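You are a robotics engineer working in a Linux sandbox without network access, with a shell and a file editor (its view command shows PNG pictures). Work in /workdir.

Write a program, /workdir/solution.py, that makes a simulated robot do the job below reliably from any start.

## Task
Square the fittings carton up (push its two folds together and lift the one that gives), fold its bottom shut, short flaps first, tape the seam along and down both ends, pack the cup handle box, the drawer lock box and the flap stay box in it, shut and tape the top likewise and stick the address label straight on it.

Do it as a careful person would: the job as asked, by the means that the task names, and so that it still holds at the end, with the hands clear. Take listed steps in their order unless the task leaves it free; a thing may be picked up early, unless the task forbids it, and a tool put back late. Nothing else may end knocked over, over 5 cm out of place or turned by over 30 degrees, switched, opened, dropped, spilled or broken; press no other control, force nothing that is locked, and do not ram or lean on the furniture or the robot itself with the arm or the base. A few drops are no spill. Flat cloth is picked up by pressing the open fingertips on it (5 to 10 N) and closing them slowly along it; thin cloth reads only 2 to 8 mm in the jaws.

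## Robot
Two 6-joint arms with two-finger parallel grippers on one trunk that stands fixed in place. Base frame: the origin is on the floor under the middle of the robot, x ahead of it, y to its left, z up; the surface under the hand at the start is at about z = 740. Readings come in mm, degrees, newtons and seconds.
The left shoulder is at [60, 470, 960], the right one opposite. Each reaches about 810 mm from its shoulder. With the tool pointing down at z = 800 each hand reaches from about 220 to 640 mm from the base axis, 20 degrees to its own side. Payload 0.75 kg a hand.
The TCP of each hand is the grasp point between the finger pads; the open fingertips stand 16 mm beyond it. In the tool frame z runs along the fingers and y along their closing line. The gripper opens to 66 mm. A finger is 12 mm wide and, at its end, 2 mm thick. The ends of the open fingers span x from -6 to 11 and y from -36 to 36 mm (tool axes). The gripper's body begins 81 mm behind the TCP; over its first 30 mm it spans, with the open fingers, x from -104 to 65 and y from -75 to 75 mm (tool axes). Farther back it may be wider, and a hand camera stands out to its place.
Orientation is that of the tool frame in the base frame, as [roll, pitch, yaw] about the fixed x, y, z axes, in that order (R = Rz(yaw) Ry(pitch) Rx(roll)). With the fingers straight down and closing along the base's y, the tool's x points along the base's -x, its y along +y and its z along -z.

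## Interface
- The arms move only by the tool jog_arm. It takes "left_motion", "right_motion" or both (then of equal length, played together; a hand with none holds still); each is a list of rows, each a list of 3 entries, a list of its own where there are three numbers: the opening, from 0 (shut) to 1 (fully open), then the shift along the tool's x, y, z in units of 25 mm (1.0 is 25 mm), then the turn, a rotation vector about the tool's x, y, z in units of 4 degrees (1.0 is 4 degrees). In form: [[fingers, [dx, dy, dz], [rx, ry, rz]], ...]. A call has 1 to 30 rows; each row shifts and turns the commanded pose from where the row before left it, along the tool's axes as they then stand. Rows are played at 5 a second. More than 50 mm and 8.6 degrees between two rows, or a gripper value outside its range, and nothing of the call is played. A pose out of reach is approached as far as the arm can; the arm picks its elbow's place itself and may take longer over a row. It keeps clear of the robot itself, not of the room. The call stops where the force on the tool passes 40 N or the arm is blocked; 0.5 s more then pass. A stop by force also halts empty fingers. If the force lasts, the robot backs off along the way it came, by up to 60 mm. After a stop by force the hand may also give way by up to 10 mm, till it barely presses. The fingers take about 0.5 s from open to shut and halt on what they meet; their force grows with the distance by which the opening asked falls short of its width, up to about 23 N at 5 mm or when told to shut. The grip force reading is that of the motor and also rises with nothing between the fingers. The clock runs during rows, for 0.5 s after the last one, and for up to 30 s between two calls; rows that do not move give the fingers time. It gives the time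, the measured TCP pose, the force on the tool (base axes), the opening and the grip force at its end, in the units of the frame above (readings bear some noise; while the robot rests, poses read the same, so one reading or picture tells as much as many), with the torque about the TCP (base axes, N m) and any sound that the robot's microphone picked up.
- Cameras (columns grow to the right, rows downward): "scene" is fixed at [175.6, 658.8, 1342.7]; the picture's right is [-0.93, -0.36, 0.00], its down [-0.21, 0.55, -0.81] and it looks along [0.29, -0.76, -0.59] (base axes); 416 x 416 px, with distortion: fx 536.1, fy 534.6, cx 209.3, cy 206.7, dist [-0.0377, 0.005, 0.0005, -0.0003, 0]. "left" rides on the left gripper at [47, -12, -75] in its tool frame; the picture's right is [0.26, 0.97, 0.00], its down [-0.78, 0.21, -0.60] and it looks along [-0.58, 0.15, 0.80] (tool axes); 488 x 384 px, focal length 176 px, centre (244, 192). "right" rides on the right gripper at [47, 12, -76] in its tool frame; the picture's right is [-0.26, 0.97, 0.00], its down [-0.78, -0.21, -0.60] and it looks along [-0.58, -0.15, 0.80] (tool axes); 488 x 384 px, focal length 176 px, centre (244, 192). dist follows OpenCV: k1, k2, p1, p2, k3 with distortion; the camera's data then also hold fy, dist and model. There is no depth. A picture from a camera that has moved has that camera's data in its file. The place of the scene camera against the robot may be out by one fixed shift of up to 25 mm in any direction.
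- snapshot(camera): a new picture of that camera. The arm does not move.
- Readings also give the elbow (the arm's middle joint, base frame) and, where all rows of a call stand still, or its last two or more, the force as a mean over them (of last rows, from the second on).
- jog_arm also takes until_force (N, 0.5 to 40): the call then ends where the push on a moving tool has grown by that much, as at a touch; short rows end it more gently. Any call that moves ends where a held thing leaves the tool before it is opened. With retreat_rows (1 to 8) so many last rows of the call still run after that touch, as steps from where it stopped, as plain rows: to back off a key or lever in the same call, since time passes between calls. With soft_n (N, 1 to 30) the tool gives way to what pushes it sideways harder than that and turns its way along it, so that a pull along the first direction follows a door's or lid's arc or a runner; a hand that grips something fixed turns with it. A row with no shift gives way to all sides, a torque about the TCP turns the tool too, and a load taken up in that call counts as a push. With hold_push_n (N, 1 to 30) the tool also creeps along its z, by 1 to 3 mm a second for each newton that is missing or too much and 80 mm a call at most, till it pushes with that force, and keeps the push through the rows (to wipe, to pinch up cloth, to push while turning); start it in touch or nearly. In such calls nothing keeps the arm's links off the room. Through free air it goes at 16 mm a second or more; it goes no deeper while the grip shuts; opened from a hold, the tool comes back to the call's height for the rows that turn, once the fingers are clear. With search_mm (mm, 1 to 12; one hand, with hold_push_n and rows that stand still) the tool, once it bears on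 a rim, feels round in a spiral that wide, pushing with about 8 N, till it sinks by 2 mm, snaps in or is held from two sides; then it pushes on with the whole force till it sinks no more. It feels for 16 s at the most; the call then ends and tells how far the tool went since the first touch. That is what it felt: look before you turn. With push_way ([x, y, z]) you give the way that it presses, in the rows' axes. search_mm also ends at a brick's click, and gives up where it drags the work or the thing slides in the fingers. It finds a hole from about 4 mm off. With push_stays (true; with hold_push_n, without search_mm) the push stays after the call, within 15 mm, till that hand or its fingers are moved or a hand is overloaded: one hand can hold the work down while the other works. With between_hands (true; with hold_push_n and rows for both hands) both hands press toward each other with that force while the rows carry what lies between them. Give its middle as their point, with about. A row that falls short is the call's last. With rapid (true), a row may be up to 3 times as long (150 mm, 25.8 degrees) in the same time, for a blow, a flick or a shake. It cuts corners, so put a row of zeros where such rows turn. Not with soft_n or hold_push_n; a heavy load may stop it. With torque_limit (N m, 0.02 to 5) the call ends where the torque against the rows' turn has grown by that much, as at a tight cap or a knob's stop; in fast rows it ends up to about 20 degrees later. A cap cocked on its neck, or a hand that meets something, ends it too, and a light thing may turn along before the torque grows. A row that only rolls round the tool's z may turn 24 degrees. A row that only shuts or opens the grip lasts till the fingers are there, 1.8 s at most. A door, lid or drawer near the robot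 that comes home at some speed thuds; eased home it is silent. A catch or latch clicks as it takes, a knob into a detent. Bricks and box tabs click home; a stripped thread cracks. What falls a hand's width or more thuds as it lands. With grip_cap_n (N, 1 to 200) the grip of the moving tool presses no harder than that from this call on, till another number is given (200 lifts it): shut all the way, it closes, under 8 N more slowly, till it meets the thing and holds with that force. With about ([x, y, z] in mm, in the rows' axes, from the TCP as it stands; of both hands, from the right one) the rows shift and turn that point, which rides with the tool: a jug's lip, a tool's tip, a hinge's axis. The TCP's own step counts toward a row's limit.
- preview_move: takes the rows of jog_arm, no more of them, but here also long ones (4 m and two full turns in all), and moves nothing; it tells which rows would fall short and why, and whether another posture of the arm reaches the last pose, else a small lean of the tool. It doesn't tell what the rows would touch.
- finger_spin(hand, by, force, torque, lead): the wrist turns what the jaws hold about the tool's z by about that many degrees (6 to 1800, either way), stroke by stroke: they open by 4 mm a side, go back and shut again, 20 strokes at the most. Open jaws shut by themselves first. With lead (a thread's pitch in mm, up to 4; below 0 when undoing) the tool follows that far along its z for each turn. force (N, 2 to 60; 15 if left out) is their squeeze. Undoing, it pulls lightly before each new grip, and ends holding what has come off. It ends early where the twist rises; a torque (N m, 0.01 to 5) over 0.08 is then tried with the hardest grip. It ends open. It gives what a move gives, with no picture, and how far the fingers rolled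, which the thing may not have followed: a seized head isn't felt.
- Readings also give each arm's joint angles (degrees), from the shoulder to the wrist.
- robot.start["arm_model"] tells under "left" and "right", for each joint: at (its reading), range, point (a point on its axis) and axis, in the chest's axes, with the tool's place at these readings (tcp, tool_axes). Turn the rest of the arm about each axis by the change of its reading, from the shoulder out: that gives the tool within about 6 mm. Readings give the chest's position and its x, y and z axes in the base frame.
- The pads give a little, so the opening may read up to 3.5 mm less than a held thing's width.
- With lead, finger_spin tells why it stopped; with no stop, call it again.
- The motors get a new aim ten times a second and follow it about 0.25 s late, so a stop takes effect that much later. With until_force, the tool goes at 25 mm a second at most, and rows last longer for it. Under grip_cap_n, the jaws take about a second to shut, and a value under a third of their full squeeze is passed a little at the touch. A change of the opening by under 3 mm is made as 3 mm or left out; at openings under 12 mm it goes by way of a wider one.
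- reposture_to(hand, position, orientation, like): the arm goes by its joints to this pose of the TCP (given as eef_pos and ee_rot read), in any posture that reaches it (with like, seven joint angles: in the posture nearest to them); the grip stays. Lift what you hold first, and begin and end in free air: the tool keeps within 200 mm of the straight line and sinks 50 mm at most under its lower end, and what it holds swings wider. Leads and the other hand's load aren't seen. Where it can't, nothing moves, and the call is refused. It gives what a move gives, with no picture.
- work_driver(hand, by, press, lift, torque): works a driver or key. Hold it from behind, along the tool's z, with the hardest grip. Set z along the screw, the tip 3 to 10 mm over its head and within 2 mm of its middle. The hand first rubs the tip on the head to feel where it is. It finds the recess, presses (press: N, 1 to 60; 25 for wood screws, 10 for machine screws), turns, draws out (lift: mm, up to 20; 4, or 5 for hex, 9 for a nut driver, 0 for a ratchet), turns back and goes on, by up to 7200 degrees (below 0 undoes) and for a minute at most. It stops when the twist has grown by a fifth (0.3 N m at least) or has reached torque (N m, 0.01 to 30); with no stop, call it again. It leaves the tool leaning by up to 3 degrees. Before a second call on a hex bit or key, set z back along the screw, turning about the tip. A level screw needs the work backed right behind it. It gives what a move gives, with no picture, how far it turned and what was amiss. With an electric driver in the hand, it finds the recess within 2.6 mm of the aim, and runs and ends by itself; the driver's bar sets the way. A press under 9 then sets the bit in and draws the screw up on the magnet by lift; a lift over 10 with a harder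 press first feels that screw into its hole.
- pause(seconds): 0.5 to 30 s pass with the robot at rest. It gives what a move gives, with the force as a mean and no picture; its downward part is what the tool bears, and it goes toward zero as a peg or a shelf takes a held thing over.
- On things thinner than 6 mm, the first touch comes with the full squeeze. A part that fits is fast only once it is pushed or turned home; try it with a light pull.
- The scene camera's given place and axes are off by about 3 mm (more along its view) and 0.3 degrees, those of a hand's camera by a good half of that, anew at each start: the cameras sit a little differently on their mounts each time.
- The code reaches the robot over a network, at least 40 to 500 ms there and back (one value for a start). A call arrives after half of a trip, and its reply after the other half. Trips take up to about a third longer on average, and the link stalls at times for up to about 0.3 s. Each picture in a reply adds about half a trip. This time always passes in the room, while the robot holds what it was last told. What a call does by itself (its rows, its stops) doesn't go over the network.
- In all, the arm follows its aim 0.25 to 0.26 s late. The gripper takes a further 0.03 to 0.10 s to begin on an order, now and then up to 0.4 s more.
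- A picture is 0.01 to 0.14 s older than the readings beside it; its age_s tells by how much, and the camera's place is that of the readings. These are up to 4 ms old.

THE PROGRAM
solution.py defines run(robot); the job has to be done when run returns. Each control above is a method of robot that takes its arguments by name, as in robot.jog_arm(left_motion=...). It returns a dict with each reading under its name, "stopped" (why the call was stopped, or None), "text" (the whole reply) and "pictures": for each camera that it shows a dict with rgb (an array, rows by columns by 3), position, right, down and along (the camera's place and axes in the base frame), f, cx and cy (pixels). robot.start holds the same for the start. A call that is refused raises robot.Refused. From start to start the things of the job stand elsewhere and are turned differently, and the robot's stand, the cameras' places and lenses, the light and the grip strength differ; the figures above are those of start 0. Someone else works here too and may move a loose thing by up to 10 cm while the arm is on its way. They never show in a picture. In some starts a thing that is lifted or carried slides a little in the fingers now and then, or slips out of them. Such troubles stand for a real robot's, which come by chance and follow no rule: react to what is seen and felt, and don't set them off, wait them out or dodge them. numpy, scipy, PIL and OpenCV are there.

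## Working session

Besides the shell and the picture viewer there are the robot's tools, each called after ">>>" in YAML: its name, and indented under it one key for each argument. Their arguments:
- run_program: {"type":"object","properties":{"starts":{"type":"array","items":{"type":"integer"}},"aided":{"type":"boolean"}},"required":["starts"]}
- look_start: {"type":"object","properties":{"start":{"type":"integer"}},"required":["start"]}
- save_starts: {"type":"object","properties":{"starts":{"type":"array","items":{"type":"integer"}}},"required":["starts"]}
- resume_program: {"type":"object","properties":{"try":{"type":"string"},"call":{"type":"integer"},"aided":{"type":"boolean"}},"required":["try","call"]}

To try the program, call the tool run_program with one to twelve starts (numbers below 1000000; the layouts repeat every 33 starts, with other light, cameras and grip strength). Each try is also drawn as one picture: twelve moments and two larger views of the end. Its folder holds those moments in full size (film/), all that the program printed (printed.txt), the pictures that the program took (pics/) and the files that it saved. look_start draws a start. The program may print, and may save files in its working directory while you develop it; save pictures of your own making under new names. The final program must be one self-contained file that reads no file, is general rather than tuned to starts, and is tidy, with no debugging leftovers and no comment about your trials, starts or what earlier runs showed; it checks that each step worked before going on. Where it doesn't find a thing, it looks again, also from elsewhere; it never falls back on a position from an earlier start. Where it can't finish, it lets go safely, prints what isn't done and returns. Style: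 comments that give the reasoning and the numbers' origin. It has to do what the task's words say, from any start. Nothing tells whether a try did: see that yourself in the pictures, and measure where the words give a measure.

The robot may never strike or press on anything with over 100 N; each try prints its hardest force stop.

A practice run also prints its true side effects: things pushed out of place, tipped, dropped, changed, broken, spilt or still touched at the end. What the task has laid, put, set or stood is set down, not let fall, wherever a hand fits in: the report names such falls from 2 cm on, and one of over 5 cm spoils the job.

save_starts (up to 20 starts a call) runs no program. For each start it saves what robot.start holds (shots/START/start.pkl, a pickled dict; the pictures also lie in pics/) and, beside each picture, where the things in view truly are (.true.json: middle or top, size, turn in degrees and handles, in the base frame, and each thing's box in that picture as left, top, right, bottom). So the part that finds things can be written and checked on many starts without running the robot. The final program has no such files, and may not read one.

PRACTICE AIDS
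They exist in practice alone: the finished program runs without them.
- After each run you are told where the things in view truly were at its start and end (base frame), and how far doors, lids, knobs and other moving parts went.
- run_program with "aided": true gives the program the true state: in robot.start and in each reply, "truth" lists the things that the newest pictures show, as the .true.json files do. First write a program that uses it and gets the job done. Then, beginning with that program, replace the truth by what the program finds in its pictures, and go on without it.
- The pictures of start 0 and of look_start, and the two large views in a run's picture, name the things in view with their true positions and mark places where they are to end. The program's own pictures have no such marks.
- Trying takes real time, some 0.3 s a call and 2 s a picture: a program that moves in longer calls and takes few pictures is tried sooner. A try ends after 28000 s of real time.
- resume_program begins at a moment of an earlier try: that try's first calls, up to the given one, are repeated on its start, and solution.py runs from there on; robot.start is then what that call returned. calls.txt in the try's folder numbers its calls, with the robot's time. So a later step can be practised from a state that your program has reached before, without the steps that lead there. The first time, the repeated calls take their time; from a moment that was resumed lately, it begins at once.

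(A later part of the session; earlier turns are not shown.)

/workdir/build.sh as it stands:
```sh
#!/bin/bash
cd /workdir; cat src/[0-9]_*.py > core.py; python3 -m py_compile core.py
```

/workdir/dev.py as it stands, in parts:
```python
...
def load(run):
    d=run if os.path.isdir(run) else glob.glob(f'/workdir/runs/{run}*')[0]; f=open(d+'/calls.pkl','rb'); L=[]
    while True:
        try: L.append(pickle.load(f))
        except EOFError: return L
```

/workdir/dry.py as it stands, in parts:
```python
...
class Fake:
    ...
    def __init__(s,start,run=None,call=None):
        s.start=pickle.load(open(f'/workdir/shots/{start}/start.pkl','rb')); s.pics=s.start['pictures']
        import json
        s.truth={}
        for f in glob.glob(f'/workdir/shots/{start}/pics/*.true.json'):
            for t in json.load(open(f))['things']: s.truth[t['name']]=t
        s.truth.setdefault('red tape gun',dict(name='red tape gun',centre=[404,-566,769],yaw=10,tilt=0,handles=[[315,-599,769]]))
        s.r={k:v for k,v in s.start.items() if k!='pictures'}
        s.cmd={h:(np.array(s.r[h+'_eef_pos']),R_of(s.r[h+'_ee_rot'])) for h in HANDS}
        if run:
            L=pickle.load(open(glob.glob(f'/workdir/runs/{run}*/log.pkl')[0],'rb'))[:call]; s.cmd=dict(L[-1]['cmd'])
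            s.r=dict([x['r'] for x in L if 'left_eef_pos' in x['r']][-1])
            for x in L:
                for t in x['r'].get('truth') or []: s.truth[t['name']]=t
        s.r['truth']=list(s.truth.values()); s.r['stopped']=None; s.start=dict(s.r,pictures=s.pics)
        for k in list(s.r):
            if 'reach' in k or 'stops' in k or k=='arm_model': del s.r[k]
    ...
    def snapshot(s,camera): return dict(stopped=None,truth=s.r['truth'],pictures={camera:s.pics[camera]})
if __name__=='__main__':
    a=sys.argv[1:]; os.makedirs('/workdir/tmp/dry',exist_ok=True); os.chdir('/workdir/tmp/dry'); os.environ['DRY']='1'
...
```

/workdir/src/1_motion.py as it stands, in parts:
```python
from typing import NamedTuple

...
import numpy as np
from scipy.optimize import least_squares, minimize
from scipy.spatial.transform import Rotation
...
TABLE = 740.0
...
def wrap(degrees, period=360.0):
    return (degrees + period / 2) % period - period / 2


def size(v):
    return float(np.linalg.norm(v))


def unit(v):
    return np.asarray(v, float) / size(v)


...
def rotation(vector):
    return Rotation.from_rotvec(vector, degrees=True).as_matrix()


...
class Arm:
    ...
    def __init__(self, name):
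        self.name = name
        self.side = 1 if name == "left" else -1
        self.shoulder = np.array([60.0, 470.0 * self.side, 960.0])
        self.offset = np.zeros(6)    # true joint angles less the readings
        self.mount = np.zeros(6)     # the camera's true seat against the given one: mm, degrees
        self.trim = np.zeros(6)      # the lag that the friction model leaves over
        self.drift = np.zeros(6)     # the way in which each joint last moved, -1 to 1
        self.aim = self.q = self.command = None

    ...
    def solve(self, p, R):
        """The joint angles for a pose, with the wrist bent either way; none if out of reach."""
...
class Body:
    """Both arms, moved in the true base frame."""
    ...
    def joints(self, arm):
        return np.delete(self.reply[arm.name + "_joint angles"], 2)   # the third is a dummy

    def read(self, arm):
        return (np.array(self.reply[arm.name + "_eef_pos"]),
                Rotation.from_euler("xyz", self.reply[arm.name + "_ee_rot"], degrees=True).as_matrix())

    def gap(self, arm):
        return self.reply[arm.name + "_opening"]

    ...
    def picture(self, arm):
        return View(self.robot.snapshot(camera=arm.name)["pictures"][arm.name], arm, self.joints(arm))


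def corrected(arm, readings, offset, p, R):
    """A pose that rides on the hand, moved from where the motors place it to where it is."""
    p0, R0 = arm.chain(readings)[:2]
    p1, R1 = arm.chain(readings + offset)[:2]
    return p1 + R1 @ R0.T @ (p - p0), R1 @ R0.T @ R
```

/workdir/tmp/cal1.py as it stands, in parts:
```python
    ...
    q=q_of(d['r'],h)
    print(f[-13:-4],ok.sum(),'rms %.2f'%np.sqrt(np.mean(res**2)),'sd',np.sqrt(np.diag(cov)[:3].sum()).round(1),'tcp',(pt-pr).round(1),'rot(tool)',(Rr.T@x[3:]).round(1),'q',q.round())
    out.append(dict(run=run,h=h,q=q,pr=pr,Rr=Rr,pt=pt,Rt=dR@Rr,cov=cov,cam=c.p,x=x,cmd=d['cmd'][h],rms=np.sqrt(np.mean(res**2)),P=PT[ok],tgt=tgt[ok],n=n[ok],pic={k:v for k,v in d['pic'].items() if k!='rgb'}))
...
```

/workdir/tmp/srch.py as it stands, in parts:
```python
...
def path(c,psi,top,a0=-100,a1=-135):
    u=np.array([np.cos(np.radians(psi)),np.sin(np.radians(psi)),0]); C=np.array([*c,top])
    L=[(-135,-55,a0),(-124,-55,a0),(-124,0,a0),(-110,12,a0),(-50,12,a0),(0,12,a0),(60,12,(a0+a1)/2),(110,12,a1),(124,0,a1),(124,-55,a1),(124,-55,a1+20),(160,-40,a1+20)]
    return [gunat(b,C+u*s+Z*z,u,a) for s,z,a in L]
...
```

View /workdir/tmp/m.png

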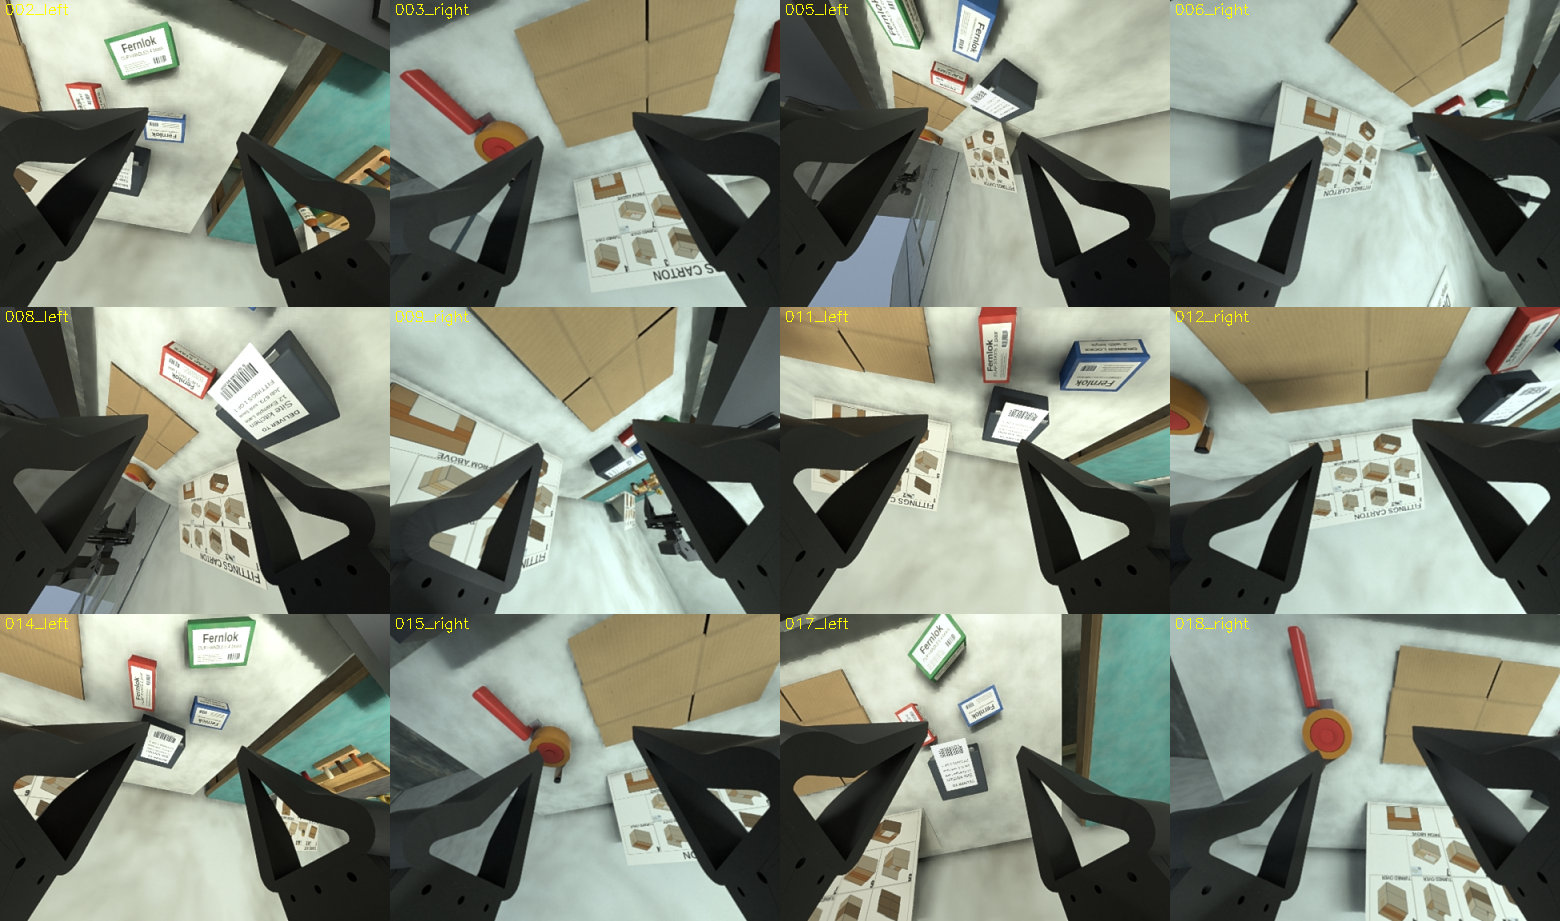

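```bash
cd /workdir; cat > tmp/off.py <<'E'
"""offline helpers"""
import sys; sys.path.insert(0,'/workdir')
import dev, core, numpy as np, cv2, time, pickle, glob, json
from core import *
class Stub:
    def __init__(s,start): s.start=start
def replay(run,upto=10**9):
    """body, list of (n,view,truth)"""
    L=dev.load(run); b=Body(Stub(L[0][3])); out=[]; T={}
    for n,name,k,r in L:
        if n>upto: break
        for t in r.get('truth') or []: T[t['name']]=t
        if 'left_eef_pos' in r: b.reply=r
        for cam,pic in (r.get('pictures') or {}).items():
            if cam!='scene':
                a=b.left if cam=='left' else b.right
                v=View(pic,a,b); v.n=n; v.truth=dict(T); v.fresh={t['name']:t for t in r.get('truth') or []}; out.append(v)
    return b,out
def mont(ims,name,cols=4,sc=1):
    ims=[cv2.resize(a,None,fx=sc,fy=sc,interpolation=cv2.INTER_AREA if sc<1 else cv2.INTER_CUBIC) for a in ims]
    ims=[np.dstack([a]*3) if a.ndim==2 else a for a in ims]
    H=max(a.shape[0] for a in ims); W=max(a.shape[1] for a in ims); M=np.zeros(((len(ims)+cols-1)//cols*H,cols*W,3),np.uint8)
    for i,a in enumerate(ims): M[i//cols*H:i//cols*H+a.shape[0],i%cols*W:i%cols*W+a.shape[1]]=a
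    cv2.imwrite('/workdir/tmp/'+name+'.png',M[:,:,::-1])
E
cat > src/2_sight.py <<'E'


# ---------------------------------------------------------------- pictures

class View:
    """A picture from a hand's camera, with the camera's true place."""

    def __init__(self, picture, arm, body):
        self.rgb, self.arm, self.readings = np.asarray(picture["rgb"]), arm, body.joints(arm)
        U, _, V = np.linalg.svd(np.column_stack([picture["right"], picture["down"], picture["along"]]))
        self.given = np.array(picture["position"], float), U @ V
        self.f, self.centre = picture["f"], np.array([picture["cx"], picture["cy"]]) - 0.5
        # The hand's own fingers, wedges that widen from the tips, hide a part of the picture.
        self.p, self.R = self.given
        (p, R), half = body.read(arm), body.gap(arm) / 2
        self.clear = np.ones(self.rgb.shape[:2], np.uint8)
        for side in (1, -1):
            finger = [(x, side * (half + y), z) for z, xs, ys in ((17, (-7, 8), (-1, 4)), (-50, (-26, 31), (-1, 30)))
                      for x in xs for y in ys]
            self.paint(self.clear, p + np.array(finger) @ R.T, 0)
        self.clear = cv2.erode(self.clear, np.ones((5, 5), np.uint8)) > 0
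        self.p, self.R = self.seat(arm.offset, arm.mount)

    def seat(self, offset, mount):
        p, R = corrected(self.arm, self.readings, offset, *self.given)
        return p + R @ mount[:3], R @ rotation(mount[3:])

    def rays(self, pixels):
        """Lines of sight in the camera's axes."""
        return np.column_stack([(pixels - self.centre) / self.f, np.ones(len(pixels))])

    def pixels(self, points):
        seen = (points - self.p) @ self.R
        return seen[..., :2] / np.maximum(seen[..., 2:], 4) * self.f + self.centre

    def on_level(self, pixels, z):
        """Where the lines of sight through these pixels come down to the height z."""
        rays = self.rays(pixels) @ self.R.T
        return self.p + rays * (z - self.p[2]) / np.minimum(rays[:, 2:], -1e-3)

    def paint(self, canvas, corners, value):
        """Fills the outline of a convex body."""
        cv2.fillConvexPoly(canvas, cv2.convexHull(np.round(self.pixels(corners) * 16).astype(np.int32)), value, shift=4)
E
sed -i 's/\[arm.name\], arm, self.joints(arm))/[arm.name], arm, self)/' src/1_motion.py; ./build.sh
cat > tmp/t1.py <<'E'
from off import *
b,V=replay('058_start27')
ims=[]
for v in V[2:4]:
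    a=v.rgb.copy(); a=(255*(a/255.)**0.6).astype(np.uint8); c,_=cv2.findContours((~v.clear).astype(np.uint8),cv2.RETR_LIST,1); cv2.drawContours(a,c,-1,(255,0,255),1); ims.append(a)
mont(ims,'m',2,1.3)
E
cd tmp; python3 t1.py
```

```text
(no output)
```

View /workdir/tmp/m.png

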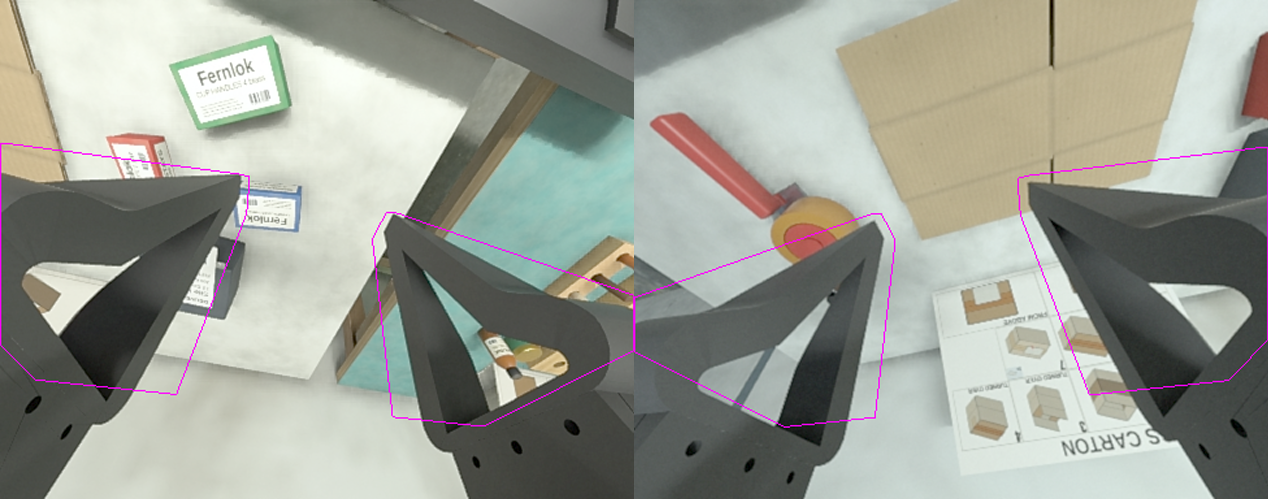

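```bash
cd /workdir/tmp; cat > t1.py <<'E'
from off import *
L=dev.load('058_start27'); b=Body(Stub(L[0][3])); b.reply=L[1][3]; v=View(L[2][3]['pictures']['left'],b.left,b); p,R=b.read(b.left)
c=R.T@(v.p-p); 
def bp(uv,y):
    d=R.T@v.R@v.rays(np.array([uv])/1.3)[0]; return (c+d*(y-c[1])/d[1]).round(1)
for uv in [(243,180),(243,203),(130,400),(110,425),(55,498),(130,182)]: print(uv,bp(uv,-33))
for uv in [(393,214),(383,232),(430,430),(445,452),(460,498)]: print(uv,bp(uv,33))
for uv in [(0,183),(120,182),(240,175)]: print(uv,[bp(uv,y) for y in(-36,-50,-60)])
for uv in [(400,215),(520,280),(634,340)]: print(uv,[bp(uv,y) for y in(36,50,60)])
E
python3 t1.py
```

```text
(243, 180) [  7.3 -33.   16.6]
(243, 203) [ -4.9 -33.   20. ]
(130, 400) [ -6.4 -33.  -59.2]
(110, 425) [ -4.4 -33.  -63.5]
(55, 498) [ -1.3 -33.  -71.8]
(130, 182) [ 30.8 -33.  -47. ]
(393, 214) [ 9.5 33.  14.9]
(383, 232) [-0.7 33.  15.5]
(430, 430) [-13.1  33.  -57.3]
(445, 452) [-10.4  33.  -62.1]
(460, 498) [-10.6  33.  -69.1]
(0, 183) [array([ 34. , -36. , -57.5]), array([ 26. , -50. , -46.6]), array([ 20.3, -60. , -38.7])]
(120, 182) [array([ 29.2, -36. , -44.7]), array([ 18.3, -50. , -26.1]), array([ 10.6, -60. , -12.9])]
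(240, 175) [array([  6.2, -36. ,  23.7]), array([-18.1, -50. ,  82.5]), array([-35.5, -60. , 124.5])]
(400, 215) [array([10.1, 36. , 14.4]), array([-0.8, 50. , 40.7]), array([-8.6, 60. , 59.5])]
(520, 280) [array([ 26.4,  36. , -42.7]), array([ 20.3,  50. , -33. ]), array([ 15.9,  60. , -26. ])]
(634, 340) [array([ 31.2,  36. , -58.8]), array([ 26.5,  50. , -53.8]), array([ 23.1,  60. , -50.2])]
```

```bash
cd /workdir; python3 - <<'E'
s=open('src/2_sight.py').read()
s=s.replace('''            finger = [(x, side * (half + y), z) for z, xs, ys in ((17, (-7, 8), (-1, 4)), (-50, (-26, 31), (-1, 30)))
                      for x in xs for y in ys]''','''            finger = [(x, side * (half + y), z) for x0, x1, thick, z in ((-4, 9, 3, 17), (-11, 30, 30, -55), (-10, 20, 60, -80))
                      for x in (x0, x1) for y in (0, thick)]''')
open('src/2_sight.py','w').write(s)
E
./build.sh; cd tmp; cat > cal.py <<'E'
from off import *
KNOWN={'058_start27':([-1.1,-0.3,0.1,2.1,1.0,1.2],[-1.4,0,-0.4,3.2,1.5,-1.6]),'058_start30':([-.4,0,.3,1.5,-.5,3.6],[.6,-.1,.2,-1.6,-.1,0])}
def marks(v,up=2):
    grey=cv2.cvtColor(v.rgb,cv2.COLOR_RGB2GRAY)
    grey=cv2.createCLAHE(2.0,(4,3)).apply(grey)
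    k,d=cv2.SIFT_create(1500,contrastThreshold=0.015,enable_precise_upscale=True).detectAndCompute(grey,cv2.erode(v.clear.astype(np.uint8),np.ones((5,5))))
    d=np.sqrt(d/d.sum(1,keepdims=True))
    return v.rays(np.array([p.pt for p in k])),d
def gaps(sa,sb,ra,rb):
    """angle (px-like) by which two lines of sight miss each other"""
    (pa,Ra),(pb,Rb)=sa,sb; t=unit(pb-pa); a=ra@Ra.T; b=rb@Rb.T
    na=np.cross(t,b); nb=np.cross(t,a)
    return (a*na).sum(1)/np.sqrt(((na@Ra[:,:2])**2).sum(1)+((nb@Rb[:,:2])**2).sum(1)+1e-9)
def calibrate(b,V,verbose=False):
    t0=time.time(); F=[marks(v) for v in V]; pairs=[]
    for i in range(len(V)):
        for j in range(i):
            S=F[i][1]@F[j][1].T; o=np.argpartition(-S,1,axis=1)[:,:2]; r=np.arange(len(S)); d=np.sqrt(np.maximum(2-2*S[r[:,None],o],0))
            ok=(d[:,0]<0.8*d[:,1])&(S.argmax(0)[o[:,0]]==r)
            ra,rb=F[i][0][ok],F[j][0][o[ok,0]]
            g=gaps((V[i].p,V[i].R),(V[j].p,V[j].R),ra,rb)*176; k=np.abs(g)<25
            if k.sum()>=4 and size(V[i].p-V[j].p)>20: pairs.append((i,j,ra[k],rb[k]))
    sig=np.array([1,.3,.3,2,1.2,2.5,1.3,1.3,1.8,.18,.18,.18]*2)
    def errs(x):
        x=(x*sig).reshape(2,2,6); seats=[v.seat(*x[int(v.arm is b.right)]) for v in V]
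        return np.concatenate([gaps(seats[i],seats[j],ra,rb) for i,j,ra,rb in pairs])*176
    x=np.zeros(24); t1=time.time()
    for sc in (8,4,2,1,.6,.6):
        for it in range(2):
            e=errs(x); J=np.column_stack([(errs(x+d)-e)/.02 for d in np.eye(24)*.02]); w=1/(1+(e/sc)**2)**2/(1.5*sc)**2
            H=J.T@(J*w[:,None])+np.eye(24); x=x-np.linalg.solve(H,J.T@(w*e)+x)
    e=errs(x); X_=(x*sig).reshape(2,2,6); sd=(np.sqrt(np.diag(np.linalg.inv(H)))*sig).reshape(2,2,6)
    cross=np.concatenate([[V[i].arm is not V[j].arm]*len(ra) for i,j,ra,rb in pairs])
    print('feat',[len(f[0]) for f in F],'n',len(e),'inl',(abs(e)<1).sum(),'cross',((abs(e)<1)&cross).sum(),'rms %.2f'%np.sqrt(np.mean(e[abs(e)<1]**2)),'t %.1f %.1f'%(t1-t0,time.time()-t1))
    np.set_printoptions(precision=2)
    for a,(o,m),s in zip(b.arms,X_,sd): a.offset,a.mount=o,m; print(a.name,o,m,'sd',s[0])
    for v in V: v.p,v.R=v.seat(v.arm.offset,v.arm.mount)
if __name__=='__main__':
  for run in ('058_start27','058_start30','058_start5','058_start15'):
    b,V=replay(run); print(run,KNOWN.get(run)); calibrate(b,V)
E
python3 cal.py
```

```text
058_start27 ([-1.1, -0.3, 0.1, 2.1, 1.0, 1.2], [-1.4, 0, -0.4, 3.2, 1.5, -1.6])
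feat [1029, 611, 573, 1089, 611, 888, 656, 1002, 609, 1009, 658, 1043, 698, 799] n 1706 inl 1246 cross 169 rms 0.34 t 1.2 2.3
left [-0.98 -0.46  0.29  2.07  1.04  1.25] [-0.03  0.51  0.97 -0.08  0.   -0.01] sd [0.08 0.13 0.13 0.05 0.1  0.2 ]
right [-1.   -0.25 -0.15  3.22  1.43 -1.08] [-0.74 -1.04  1.16  0.09  0.01  0.01] sd [0.11 0.13 0.13 0.02 0.09 0.2 ]
058_start30 ([-0.4, 0, 0.3, 1.5, -0.5, 3.6], [0.6, -0.1, 0.2, -1.6, -0.1, 0])
feat [879, 799, 672, 1061, 807, 779, 679, 874, 689, 770, 721, 862, 822, 935] n 1572 inl 1151 cross 113 rms 0.34 t 1.1 1.9
left [-0.42  0.05  0.14  1.49 -0.59  3.6 ] [-0.11  0.24 -0.79  0.03  0.02 -0.01] sd [0.1  0.14 0.14 0.06 0.14 0.23]
right [ 0.38  0.17  0.05 -1.49 -0.15 -0.09] [-0.15 -0.84 -1.96 -0.01  0.02  0.02] sd [0.13 0.12 0.11 0.02 0.09 0.2 ]
058_start5 None
feat [1147, 1033, 963, 1100, 930, 862, 816, 1126, 774, 1074, 1002, 1085, 923, 806] n 995 inl 634 cross 64 rms 0.37 t 1.2 1.7
left [ 1.03 -0.01  0.13 -0.   -0.79 -5.35] [-0.14 -0.27 -1.45  0.11 -0.06 -0.01] sd [0.1  0.17 0.2  0.07 0.14 0.23]
right [-0.97  0.1  -0.01  1.9   3.92 -2.51] [-0.41  0.5   0.6  -0.04  0.05  0.03] sd [0.17 0.13 0.14 0.03 0.12 0.2 ]
058_start15 None
feat [1080, 810, 611, 1052, 773, 994, 769, 976, 551, 878, 712, 1016, 834, 1057] n 1729 inl 1282 cross 66 rms 0.36 t 1.1 2.0
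left [-0.31 -0.38 -0.24  2.47 -1.34  2.89] [-0.38  1.28  0.29 -0.    0.06  0.04] sd [0.11 0.14 0.15 0.05 0.11 0.2 ]
right [ 0.13 -0.06 -0.07 -1.64  0.63  3.29] [ 0.24  0.33  3.47 -0.01 -0.04 -0.01] sd [0.21 0.14 0.16 0.03 0.13 0.2 ]
```

```bash
cd /workdir
cd tmp; cat > t2.py <<'E'
from off import *
ims=[]
for s in range(0,40,2):
    st=pickle.load(open(f'/workdir/shots/{s}/start.pkl','rb'))
    ims.append(st['pictures']['right' if s%4 else 'left']['rgb'])
mont(ims,'m',5,0.62)
E
python3 t2.py
```

```text
(no output)
```

View /workdir/tmp/m.png

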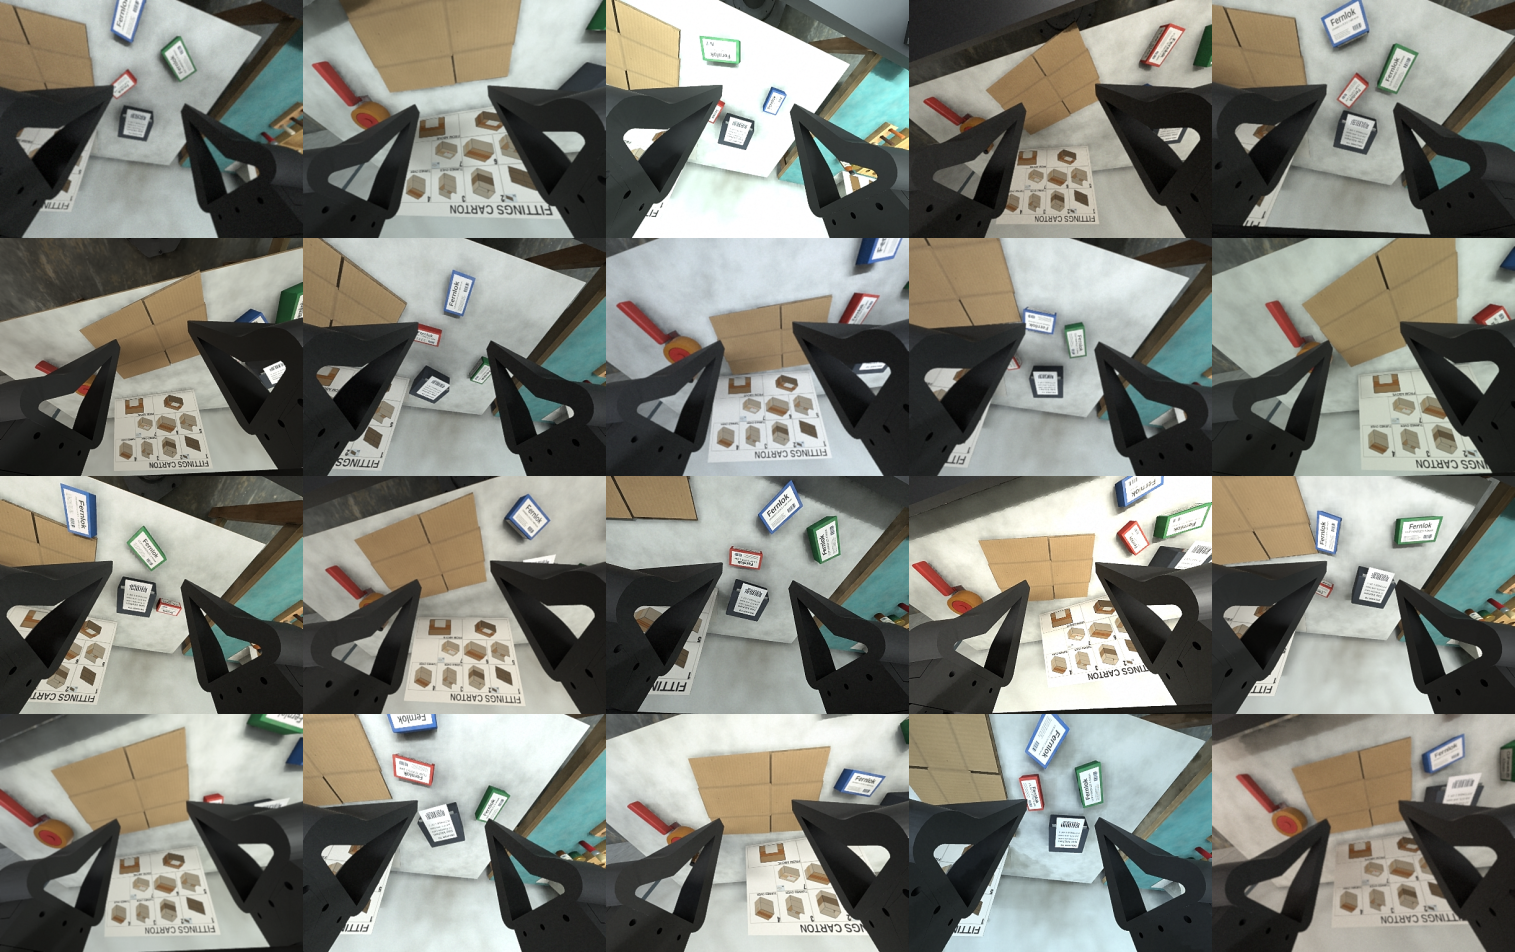

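```bash
cd /workdir/tmp; cat > t2.py <<'E'
from off import *
def balance(rgb):
    a=rgb.reshape(-1,3).astype(np.float32); a=a[(a.max(1)<250)&(a.min(1)>70)]; L=np.log(a); L-=L.mean(1,keepdims=True)
    c=np.zeros(3)
    for r in (.16,.08,.04,.04): c=np.median(L[np.abs(L-c).max(1)<r],0)
    return np.exp(c)
S={}; W=[]
for s in range(40):
    st=pickle.load(open(f'/workdir/shots/{s}/start.pkl','rb'))
    for cam in('left','right'):
        rgb=st['pictures'][cam]['rgb']; w=balance(rgb); W.append(w)
        a=cv2.GaussianBlur(rgb.astype(np.float32),(0,0),.6)/w; hsv=cv2.cvtColor((a/255).astype(np.float32),cv2.COLOR_RGB2HSV)
        J=json.load(open(glob.glob(f'/workdir/shots/{s}/pics/*{cam}.true.json')[0]))
        for t in J['things']:
            bx=[v for k,v in t.items() if 'box' in k]
            if not bx: continue
            l,tp,r,bt=[int(max(0,x)) for x in bx[0]]; p=hsv[tp:bt,l:r].reshape(-1,3)
            for nm,key,h0 in (('carton','fittings carton back wall',35),('green','cup handle box',135),('blue','drawer lock box',218),('red','flap stay box',3),('gun','red tape gun',3),('roll','red tape gun',33)):
                if t['name']==key:
                    m=(np.abs(wrap(p[:,0]-h0))<(14 if nm in('roll','gun','red','carton') else 30))&(p[:,1]>(.55 if nm=='roll' else .22))&(p[:,2]>.15)
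                    if m.sum()>150: S.setdefault(nm,[]).append(np.r_[np.median(wrap(p[m,0]-h0))+h0,np.percentile(p[m,1],[20,50,80]),np.median(p[m,2])])
np.set_printoptions(precision=2)
print(np.percentile(W,[0,10,50,90,100],axis=0))
for k,v in S.items(): print(k,len(v)); print(np.percentile(v,[0,10,50,90,100],axis=0))
E
python3 t2.py
```

```text
[[0.91 1.01 0.92]
 [0.96 1.01 0.95]
 [0.99 1.02 0.98]
 [1.02 1.04 1.01]
 [1.07 1.11 1.05]]
green 60
[[128.39   0.25   0.28   0.34   0.18]
 [130.92   0.25   0.3    0.36   0.24]
 [133.95   0.29   0.39   0.48   0.42]
 [137.71   0.45   0.52   0.54   0.59]
 [143.39   0.51   0.54   0.56   0.83]]
blue 67
[[217.13   0.27   0.34   0.42   0.25]
 [217.89   0.29   0.39   0.46   0.31]
 [220.09   0.34   0.47   0.58   0.56]
 [221.55   0.45   0.63   0.66   0.74]
 [223.29   0.58   0.66   0.68   0.82]]
red 57
[[2.35 0.26 0.38 0.52 0.39]
 [2.75 0.29 0.43 0.56 0.44]
 [3.51 0.34 0.52 0.64 0.6 ]
 [4.52 0.44 0.6  0.7  0.78]
 [5.56 0.57 0.71 0.77 0.87]]
carton 72
[[30.41  0.35  0.37  0.37  0.4 ]
 [31.09  0.36  0.37  0.38  0.5 ]
 [32.08  0.38  0.38  0.39  0.62]
 [32.88  0.39  0.4   0.4   0.71]
 [33.14  0.4   0.42  0.44  0.89]]
gun 8
[[1.71 0.46 0.61 0.64 0.42]
 [1.84 0.49 0.62 0.65 0.45]
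 [2.16 0.53 0.63 0.66 0.54]
 [2.49 0.55 0.64 0.69 0.58]
 [2.54 0.59 0.64 0.7  0.59]]
roll 6
[[28.93  0.59  0.62  0.65  0.43]
 [29.    0.59  0.64  0.67  0.46]
 [29.14  0.62  0.66  0.69  0.5 ]
 [29.19  0.63  0.66  0.71  0.57]
 [29.22  0.64  0.67  0.72  0.58]]
```

```bash
cd /workdir; cat > src/2_sight.py <<'E'


# ---------------------------------------------------------------- pictures

# Hue, its tolerance in degrees, and the saturation at a thing's edge: about half of its own.
TINTS = {"card": (32, 14, 0.17), "tape": (29, 10, 0.45), "red": (3, 12, 0.22),
         "green": (134, 24, 0.17), "blue": (220, 20, 0.24)}


class View:
    """A picture from a hand's camera, with the camera's true place."""

    def __init__(self, picture, arm, body):
        self.rgb, self.arm, self.readings = np.asarray(picture["rgb"]), arm, body.joints(arm)
        U, _, V = np.linalg.svd(np.column_stack([picture["right"], picture["down"], picture["along"]]))
        self.p, self.R = self.given = np.array(picture["position"], float), U @ V
        self.f, self.centre = picture["f"], np.array([picture["cx"], picture["cy"]]) - 0.5
        # The hand's own fingers, wedges that widen from the tips, hide a part of the picture.
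        (p, R), half = body.read(arm), body.gap(arm) / 2
        wedge = np.array([(x, half + y, z) for back, front, thick, z in ((-4, 9, 3, 17), (-11, 30, 30, -55), (-10, 20, 60, -80))
                          for x in (back, front) for y in (0, thick)])
        self.clear = grown(self.outline([p + wedge * (1, side, 1) @ R.T for side in (1, -1)]), 2) == 0
        self.p, self.R = self.seat(arm.offset, arm.mount)
        # Table and walls are nearly white and fill most of the picture: they give the colour cast.
        lit = self.rgb[::3, ::3].reshape(-1, 3).astype(np.float32)
        casts = np.log(lit[(lit.max(1) < 250) & (lit.min(1) > 70)])
        casts -= casts.mean(1, keepdims=True)
        for reach in (0.12, 0.06, 0.04):
            near = casts[np.abs(casts - arm.cast).max(1) < reach]
            if len(near) > 1500:
                arm.cast = np.median(near, 0)
        balanced = cv2.GaussianBlur(self.rgb / np.exp(arm.cast) / 255, (0, 0), 0.6).astype(np.float32)
        self.hue, saturation, value = cv2.split(cv2.cvtColor(balanced, cv2.COLOR_RGB2HSV))
        self.light = value / np.percentile(value, 85)
        self.saturation = saturation * self.light / (self.light + 0.08)   # the dark is too noisy to have a colour

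    def seat(self, offset, mount):
        p, R = corrected(self.arm, self.readings, offset, *self.given)
        return p + R @ mount[:3], R @ rotation(mount[3:])

    def rays(self, pixels):
        """Lines of sight in the camera's axes."""
        return np.column_stack([(pixels - self.centre) / self.f, np.ones(len(pixels))])

    def pixels(self, points):
        seen = (points - self.p) @ self.R
        return seen[..., :2] / np.maximum(seen[..., 2:], 4) * self.f + self.centre

    def sample(self, layer, points):
        """A layer's values at a grid of points; nought where the camera doesn't see them."""
        return cv2.remap((layer * self.clear).astype(np.float32), self.pixels(points).astype(np.float32), None, cv2.INTER_LINEAR)

    def outline(self, parts, covers=()):
        """The pixels that show one of these convex parts and none of the covers."""
        canvas = np.zeros(self.rgb.shape[:2], np.uint8)
        for value, bodies in ((1, parts), (0, covers)):
            for corners in bodies:
                cv2.fillConvexPoly(canvas, cv2.convexHull((self.pixels(corners) * 16).astype(np.int32)), value, shift=4)
        return canvas

    def tint(self, name):
        """From -1 to 1: whether a pixel has this colour."""
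        hue, tolerance, edge = TINTS[name]
        fitting = np.clip(2 - 1.5 * np.abs(wrap(self.hue - hue)) / tolerance, 0, 1)
        return np.clip((self.saturation * fitting - edge) / 0.08, -1, 1)

    def evidence(self, *names, filled=False):
        """What each pixel says for or against a thing of these colours being there. The bare table
        speaks against it; dark or otherwise coloured things hardly do, for they may stand in front."""
        votes = np.max([self.tint(name) for name in names], 0)
        if filled:   # a box is a coloured frame round white print
            solid = np.zeros(votes.shape, np.uint8)
            for contour in cv2.findContours(grown((votes > 0) & self.clear, 1), cv2.RETR_EXTERNAL, cv2.CHAIN_APPROX_SIMPLE)[0]:
                cv2.fillConvexPoly(solid, cv2.convexHull(contour), 1)
            votes[grown(1 - solid, 2) == 0] = 1
        bare = (self.light > 0.3) & (self.saturation < 0.3)
        return (np.where((votes < 0) & ~bare, 0.15 * votes, votes) * self.clear).astype(np.float32)

    def darkness(self):
        votes = np.clip((0.5 - cv2.medianBlur(self.light, 5)) / 0.15, -1, 1)
        return (np.where(self.saturation < 0.3, votes, -0.15) * self.clear).astype(np.float32)


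def grown(mask, pixels):
    return cv2.dilate(mask.astype(np.uint8), np.ones((2 * pixels + 1,) * 2, np.uint8))


def calibrate(arms, views):
    """Finds each joint's zero and each camera's seat: with the right ones, the lines of sight
    to the same mark in any two pictures meet."""
    marks = []
    for view in views:
        grey = cv2.createCLAHE(2.0, (4, 3)).apply(cv2.cvtColor(view.rgb, cv2.COLOR_RGB2GRAY))
        sift = cv2.SIFT_create(1500, contrastThreshold=0.015, enable_precise_upscale=True)
        spots, looks = sift.detectAndCompute(grey, 1 - grown(~view.clear, 2))
        marks.append((view.rays(np.array([spot.pt for spot in spots])), np.sqrt(looks / looks.sum(1, keepdims=True))))
    pairs = []
    for i, j in combinations(range(len(views)), 2):
        unlike = np.sqrt(np.maximum(2 - 2 * marks[i][1] @ marks[j][1].T, 0))
        best, two = unlike.argmin(1), np.partition(unlike, 1, axis=1)
        sure = (two[:, 0] < 0.8 * two[:, 1]) & (unlike.argmin(0)[best] == np.arange(len(best)))
        if size(views[i].p - views[j].p) > 20:
            pairs.append((i, j, marks[i][0][sure], marks[j][0][best[sure]]))
    # What to expect: degrees for the six joints, then mm and degrees for the camera's seat.
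    spread = np.array([[1, 0.3, 0.3, 2.2, 2, 3], [1.3, 1.3, 1.8, 0.18, 0.18, 0.18]])

    def misses(x):
        """By how many pixels the lines of sight miss each other (Sampson's distance)."""
        errors = dict(zip(arms, x.reshape(2, 2, 6) * spread))
        seats, all_misses = [view.seat(*errors[view.arm]) for view in views], []
        for i, j, first, second in pairs:
            (p, P), (q, Q) = seats[i], seats[j]
            a, b = first @ P.T, second @ Q.T
            normal_a, normal_b = np.cross(q - p, a), np.cross(q - p, b)
            slope = np.linalg.norm(np.hstack([normal_b @ P[:, :2], normal_a @ Q[:, :2]]), axis=1)
            all_misses.append(np.sum(a * normal_b, 1) / (slope + 1e-9))
        return np.concatenate(all_misses) * views[0].f

    x = np.zeros(24)
    for scale in np.repeat([12, 8, 4, 2, 1, 0.6, 0.6], 2):   # wrong matches count less and less
        miss = misses(x)
        J = np.column_stack([(misses(x + step) - miss) / 0.02 for step in 0.02 * np.eye(24)])
        weight = (1.5 * scale * (1 + (miss / scale) ** 2)) ** -2
        x -= np.linalg.solve(J.T @ (J * weight[:, None]) + np.eye(24), J.T @ (weight * miss) + x)
    for arm, (offset, mount) in zip(arms, x.reshape(2, 2, 6) * spread):
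        arm.offset, arm.mount = offset, mount
    for view in views:
        view.p, view.R = view.seat(view.arm.offset, view.arm.mount)
    return int(np.sum(np.abs(misses(x)) < 1))


class Match:
    """Lays the outline of a model, shape(numbers) -> (parts, covers), over the evidence in some views."""

    def __init__(self, views, layers, shape):
        self.views, self.layers, self.shape = views, layers, shape

    def score(self, numbers):
        model = self.shape(numbers)
        return sum(float(np.vdot(layer, view.outline(*model))) for view, layer in zip(self.views, self.layers))

    def refine(self, guess, spread, rounds=2):
        """Climbs from the guess. Numbers with no spread stay; those that the views leave open keep near the guess."""
        guess, free = np.array(guess, float), np.diag(spread)[np.nonzero(spread)]
        x = np.zeros(len(free))
        for reach in (1, 0.4, 0.2)[:rounds]:
            x = minimize(lambda x: x @ x - self.score(guess + x @ free), x, method="Nelder-Mead",
                         options=dict(initial_simplex=x + reach * np.vstack([0 * x, np.eye(len(x))]), xatol=0.03, fatol=3)).x
        return guess + x @ free

    def best(self, guesses, spread, tries=3):
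        """Refines the most promising of the guesses and gives the best outcome."""
        rough = [self.refine(guess, spread, 1) for guess in sorted(guesses, key=self.score)[-tries:]]
        return self.refine(max(rough, key=self.score), np.divide(spread, 2))

    def agreement(self, numbers):
        """From 0 to 1: the pixels that agree, against those that disagree within or close round the outline."""
        agree, disagree = 0, 150
        for view, layer in zip(self.views, self.layers):
            inside = view.outline(*self.shape(numbers))
            rim = grown(inside, 6) - inside
            agree += np.sum(layer * inside > 0.5)
            disagree += np.sum(layer * inside < -0.5) + np.sum(layer * rim > 0.5)
        return agree / (agree + disagree)

    def spots(self, height, width, count=3):
        """The places on the table where most of the views show the thing's colour."""
        grid = np.stack(np.meshgrid(np.arange(150, 800, 5.0), np.arange(-850, 520, 5.0), [TABLE + height]), -1)[:, :, 0]
        votes = sum(view.sample(np.maximum(layer, -0.5), grid) for view, layer in zip(self.views, self.layers))
        votes, found = cv2.GaussianBlur(np.maximum(votes, 0), (0, 0), width / 20), []
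        for _ in range(count):
            found.append(grid.reshape(-1, 3)[votes.argmax(), :2])
            votes[np.linalg.norm(grid[..., :2] - found[-1], axis=-1) < width] = -1
        return found
E
python3 - <<'E'
s=open('src/1_motion.py').read()
s=s.replace("from typing import NamedTuple","from itertools import combinations, product\nfrom typing import NamedTuple").replace("least_squares, minimize","minimize")
s=s.replace("        self.aim = self.q = self.command = None","        self.cast = np.zeros(3)      # the camera's colour cast\n        self.aim = self.q = self.command = None")
open('src/1_motion.py','w').write(s)
E
./build.sh; cd tmp; cat > t3.py <<'E'
from off import *
ims=[]
for s,cam in ((4,'left'),(6,'right'),(24,'left'),(26,'right'),(34,'right'),(36,'left')):
    st=pickle.load(open(f'/workdir/shots/{s}/start.pkl','rb')); b=Body(Stub(st))
    v=View(st['pictures'][cam],getattr(b,cam),b)
    a=np.zeros(v.rgb.shape,np.uint8)+40*v.clear[...,None].astype(np.uint8)
    a[v.darkness()>0]=(90,0,90)
    for n,c in (('card',(200,170,120)),('tape',(255,140,0)),('red',(255,0,0)),('green',(0,255,0)),('blue',(0,80,255))): a[v.evidence(n,filled=n in('red','green','blue'))>0]=c
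    ims+=[v.rgb,a]
mont(ims,'m',4,0.8)
E
python3 t3.py
```

```text
(no output)
```

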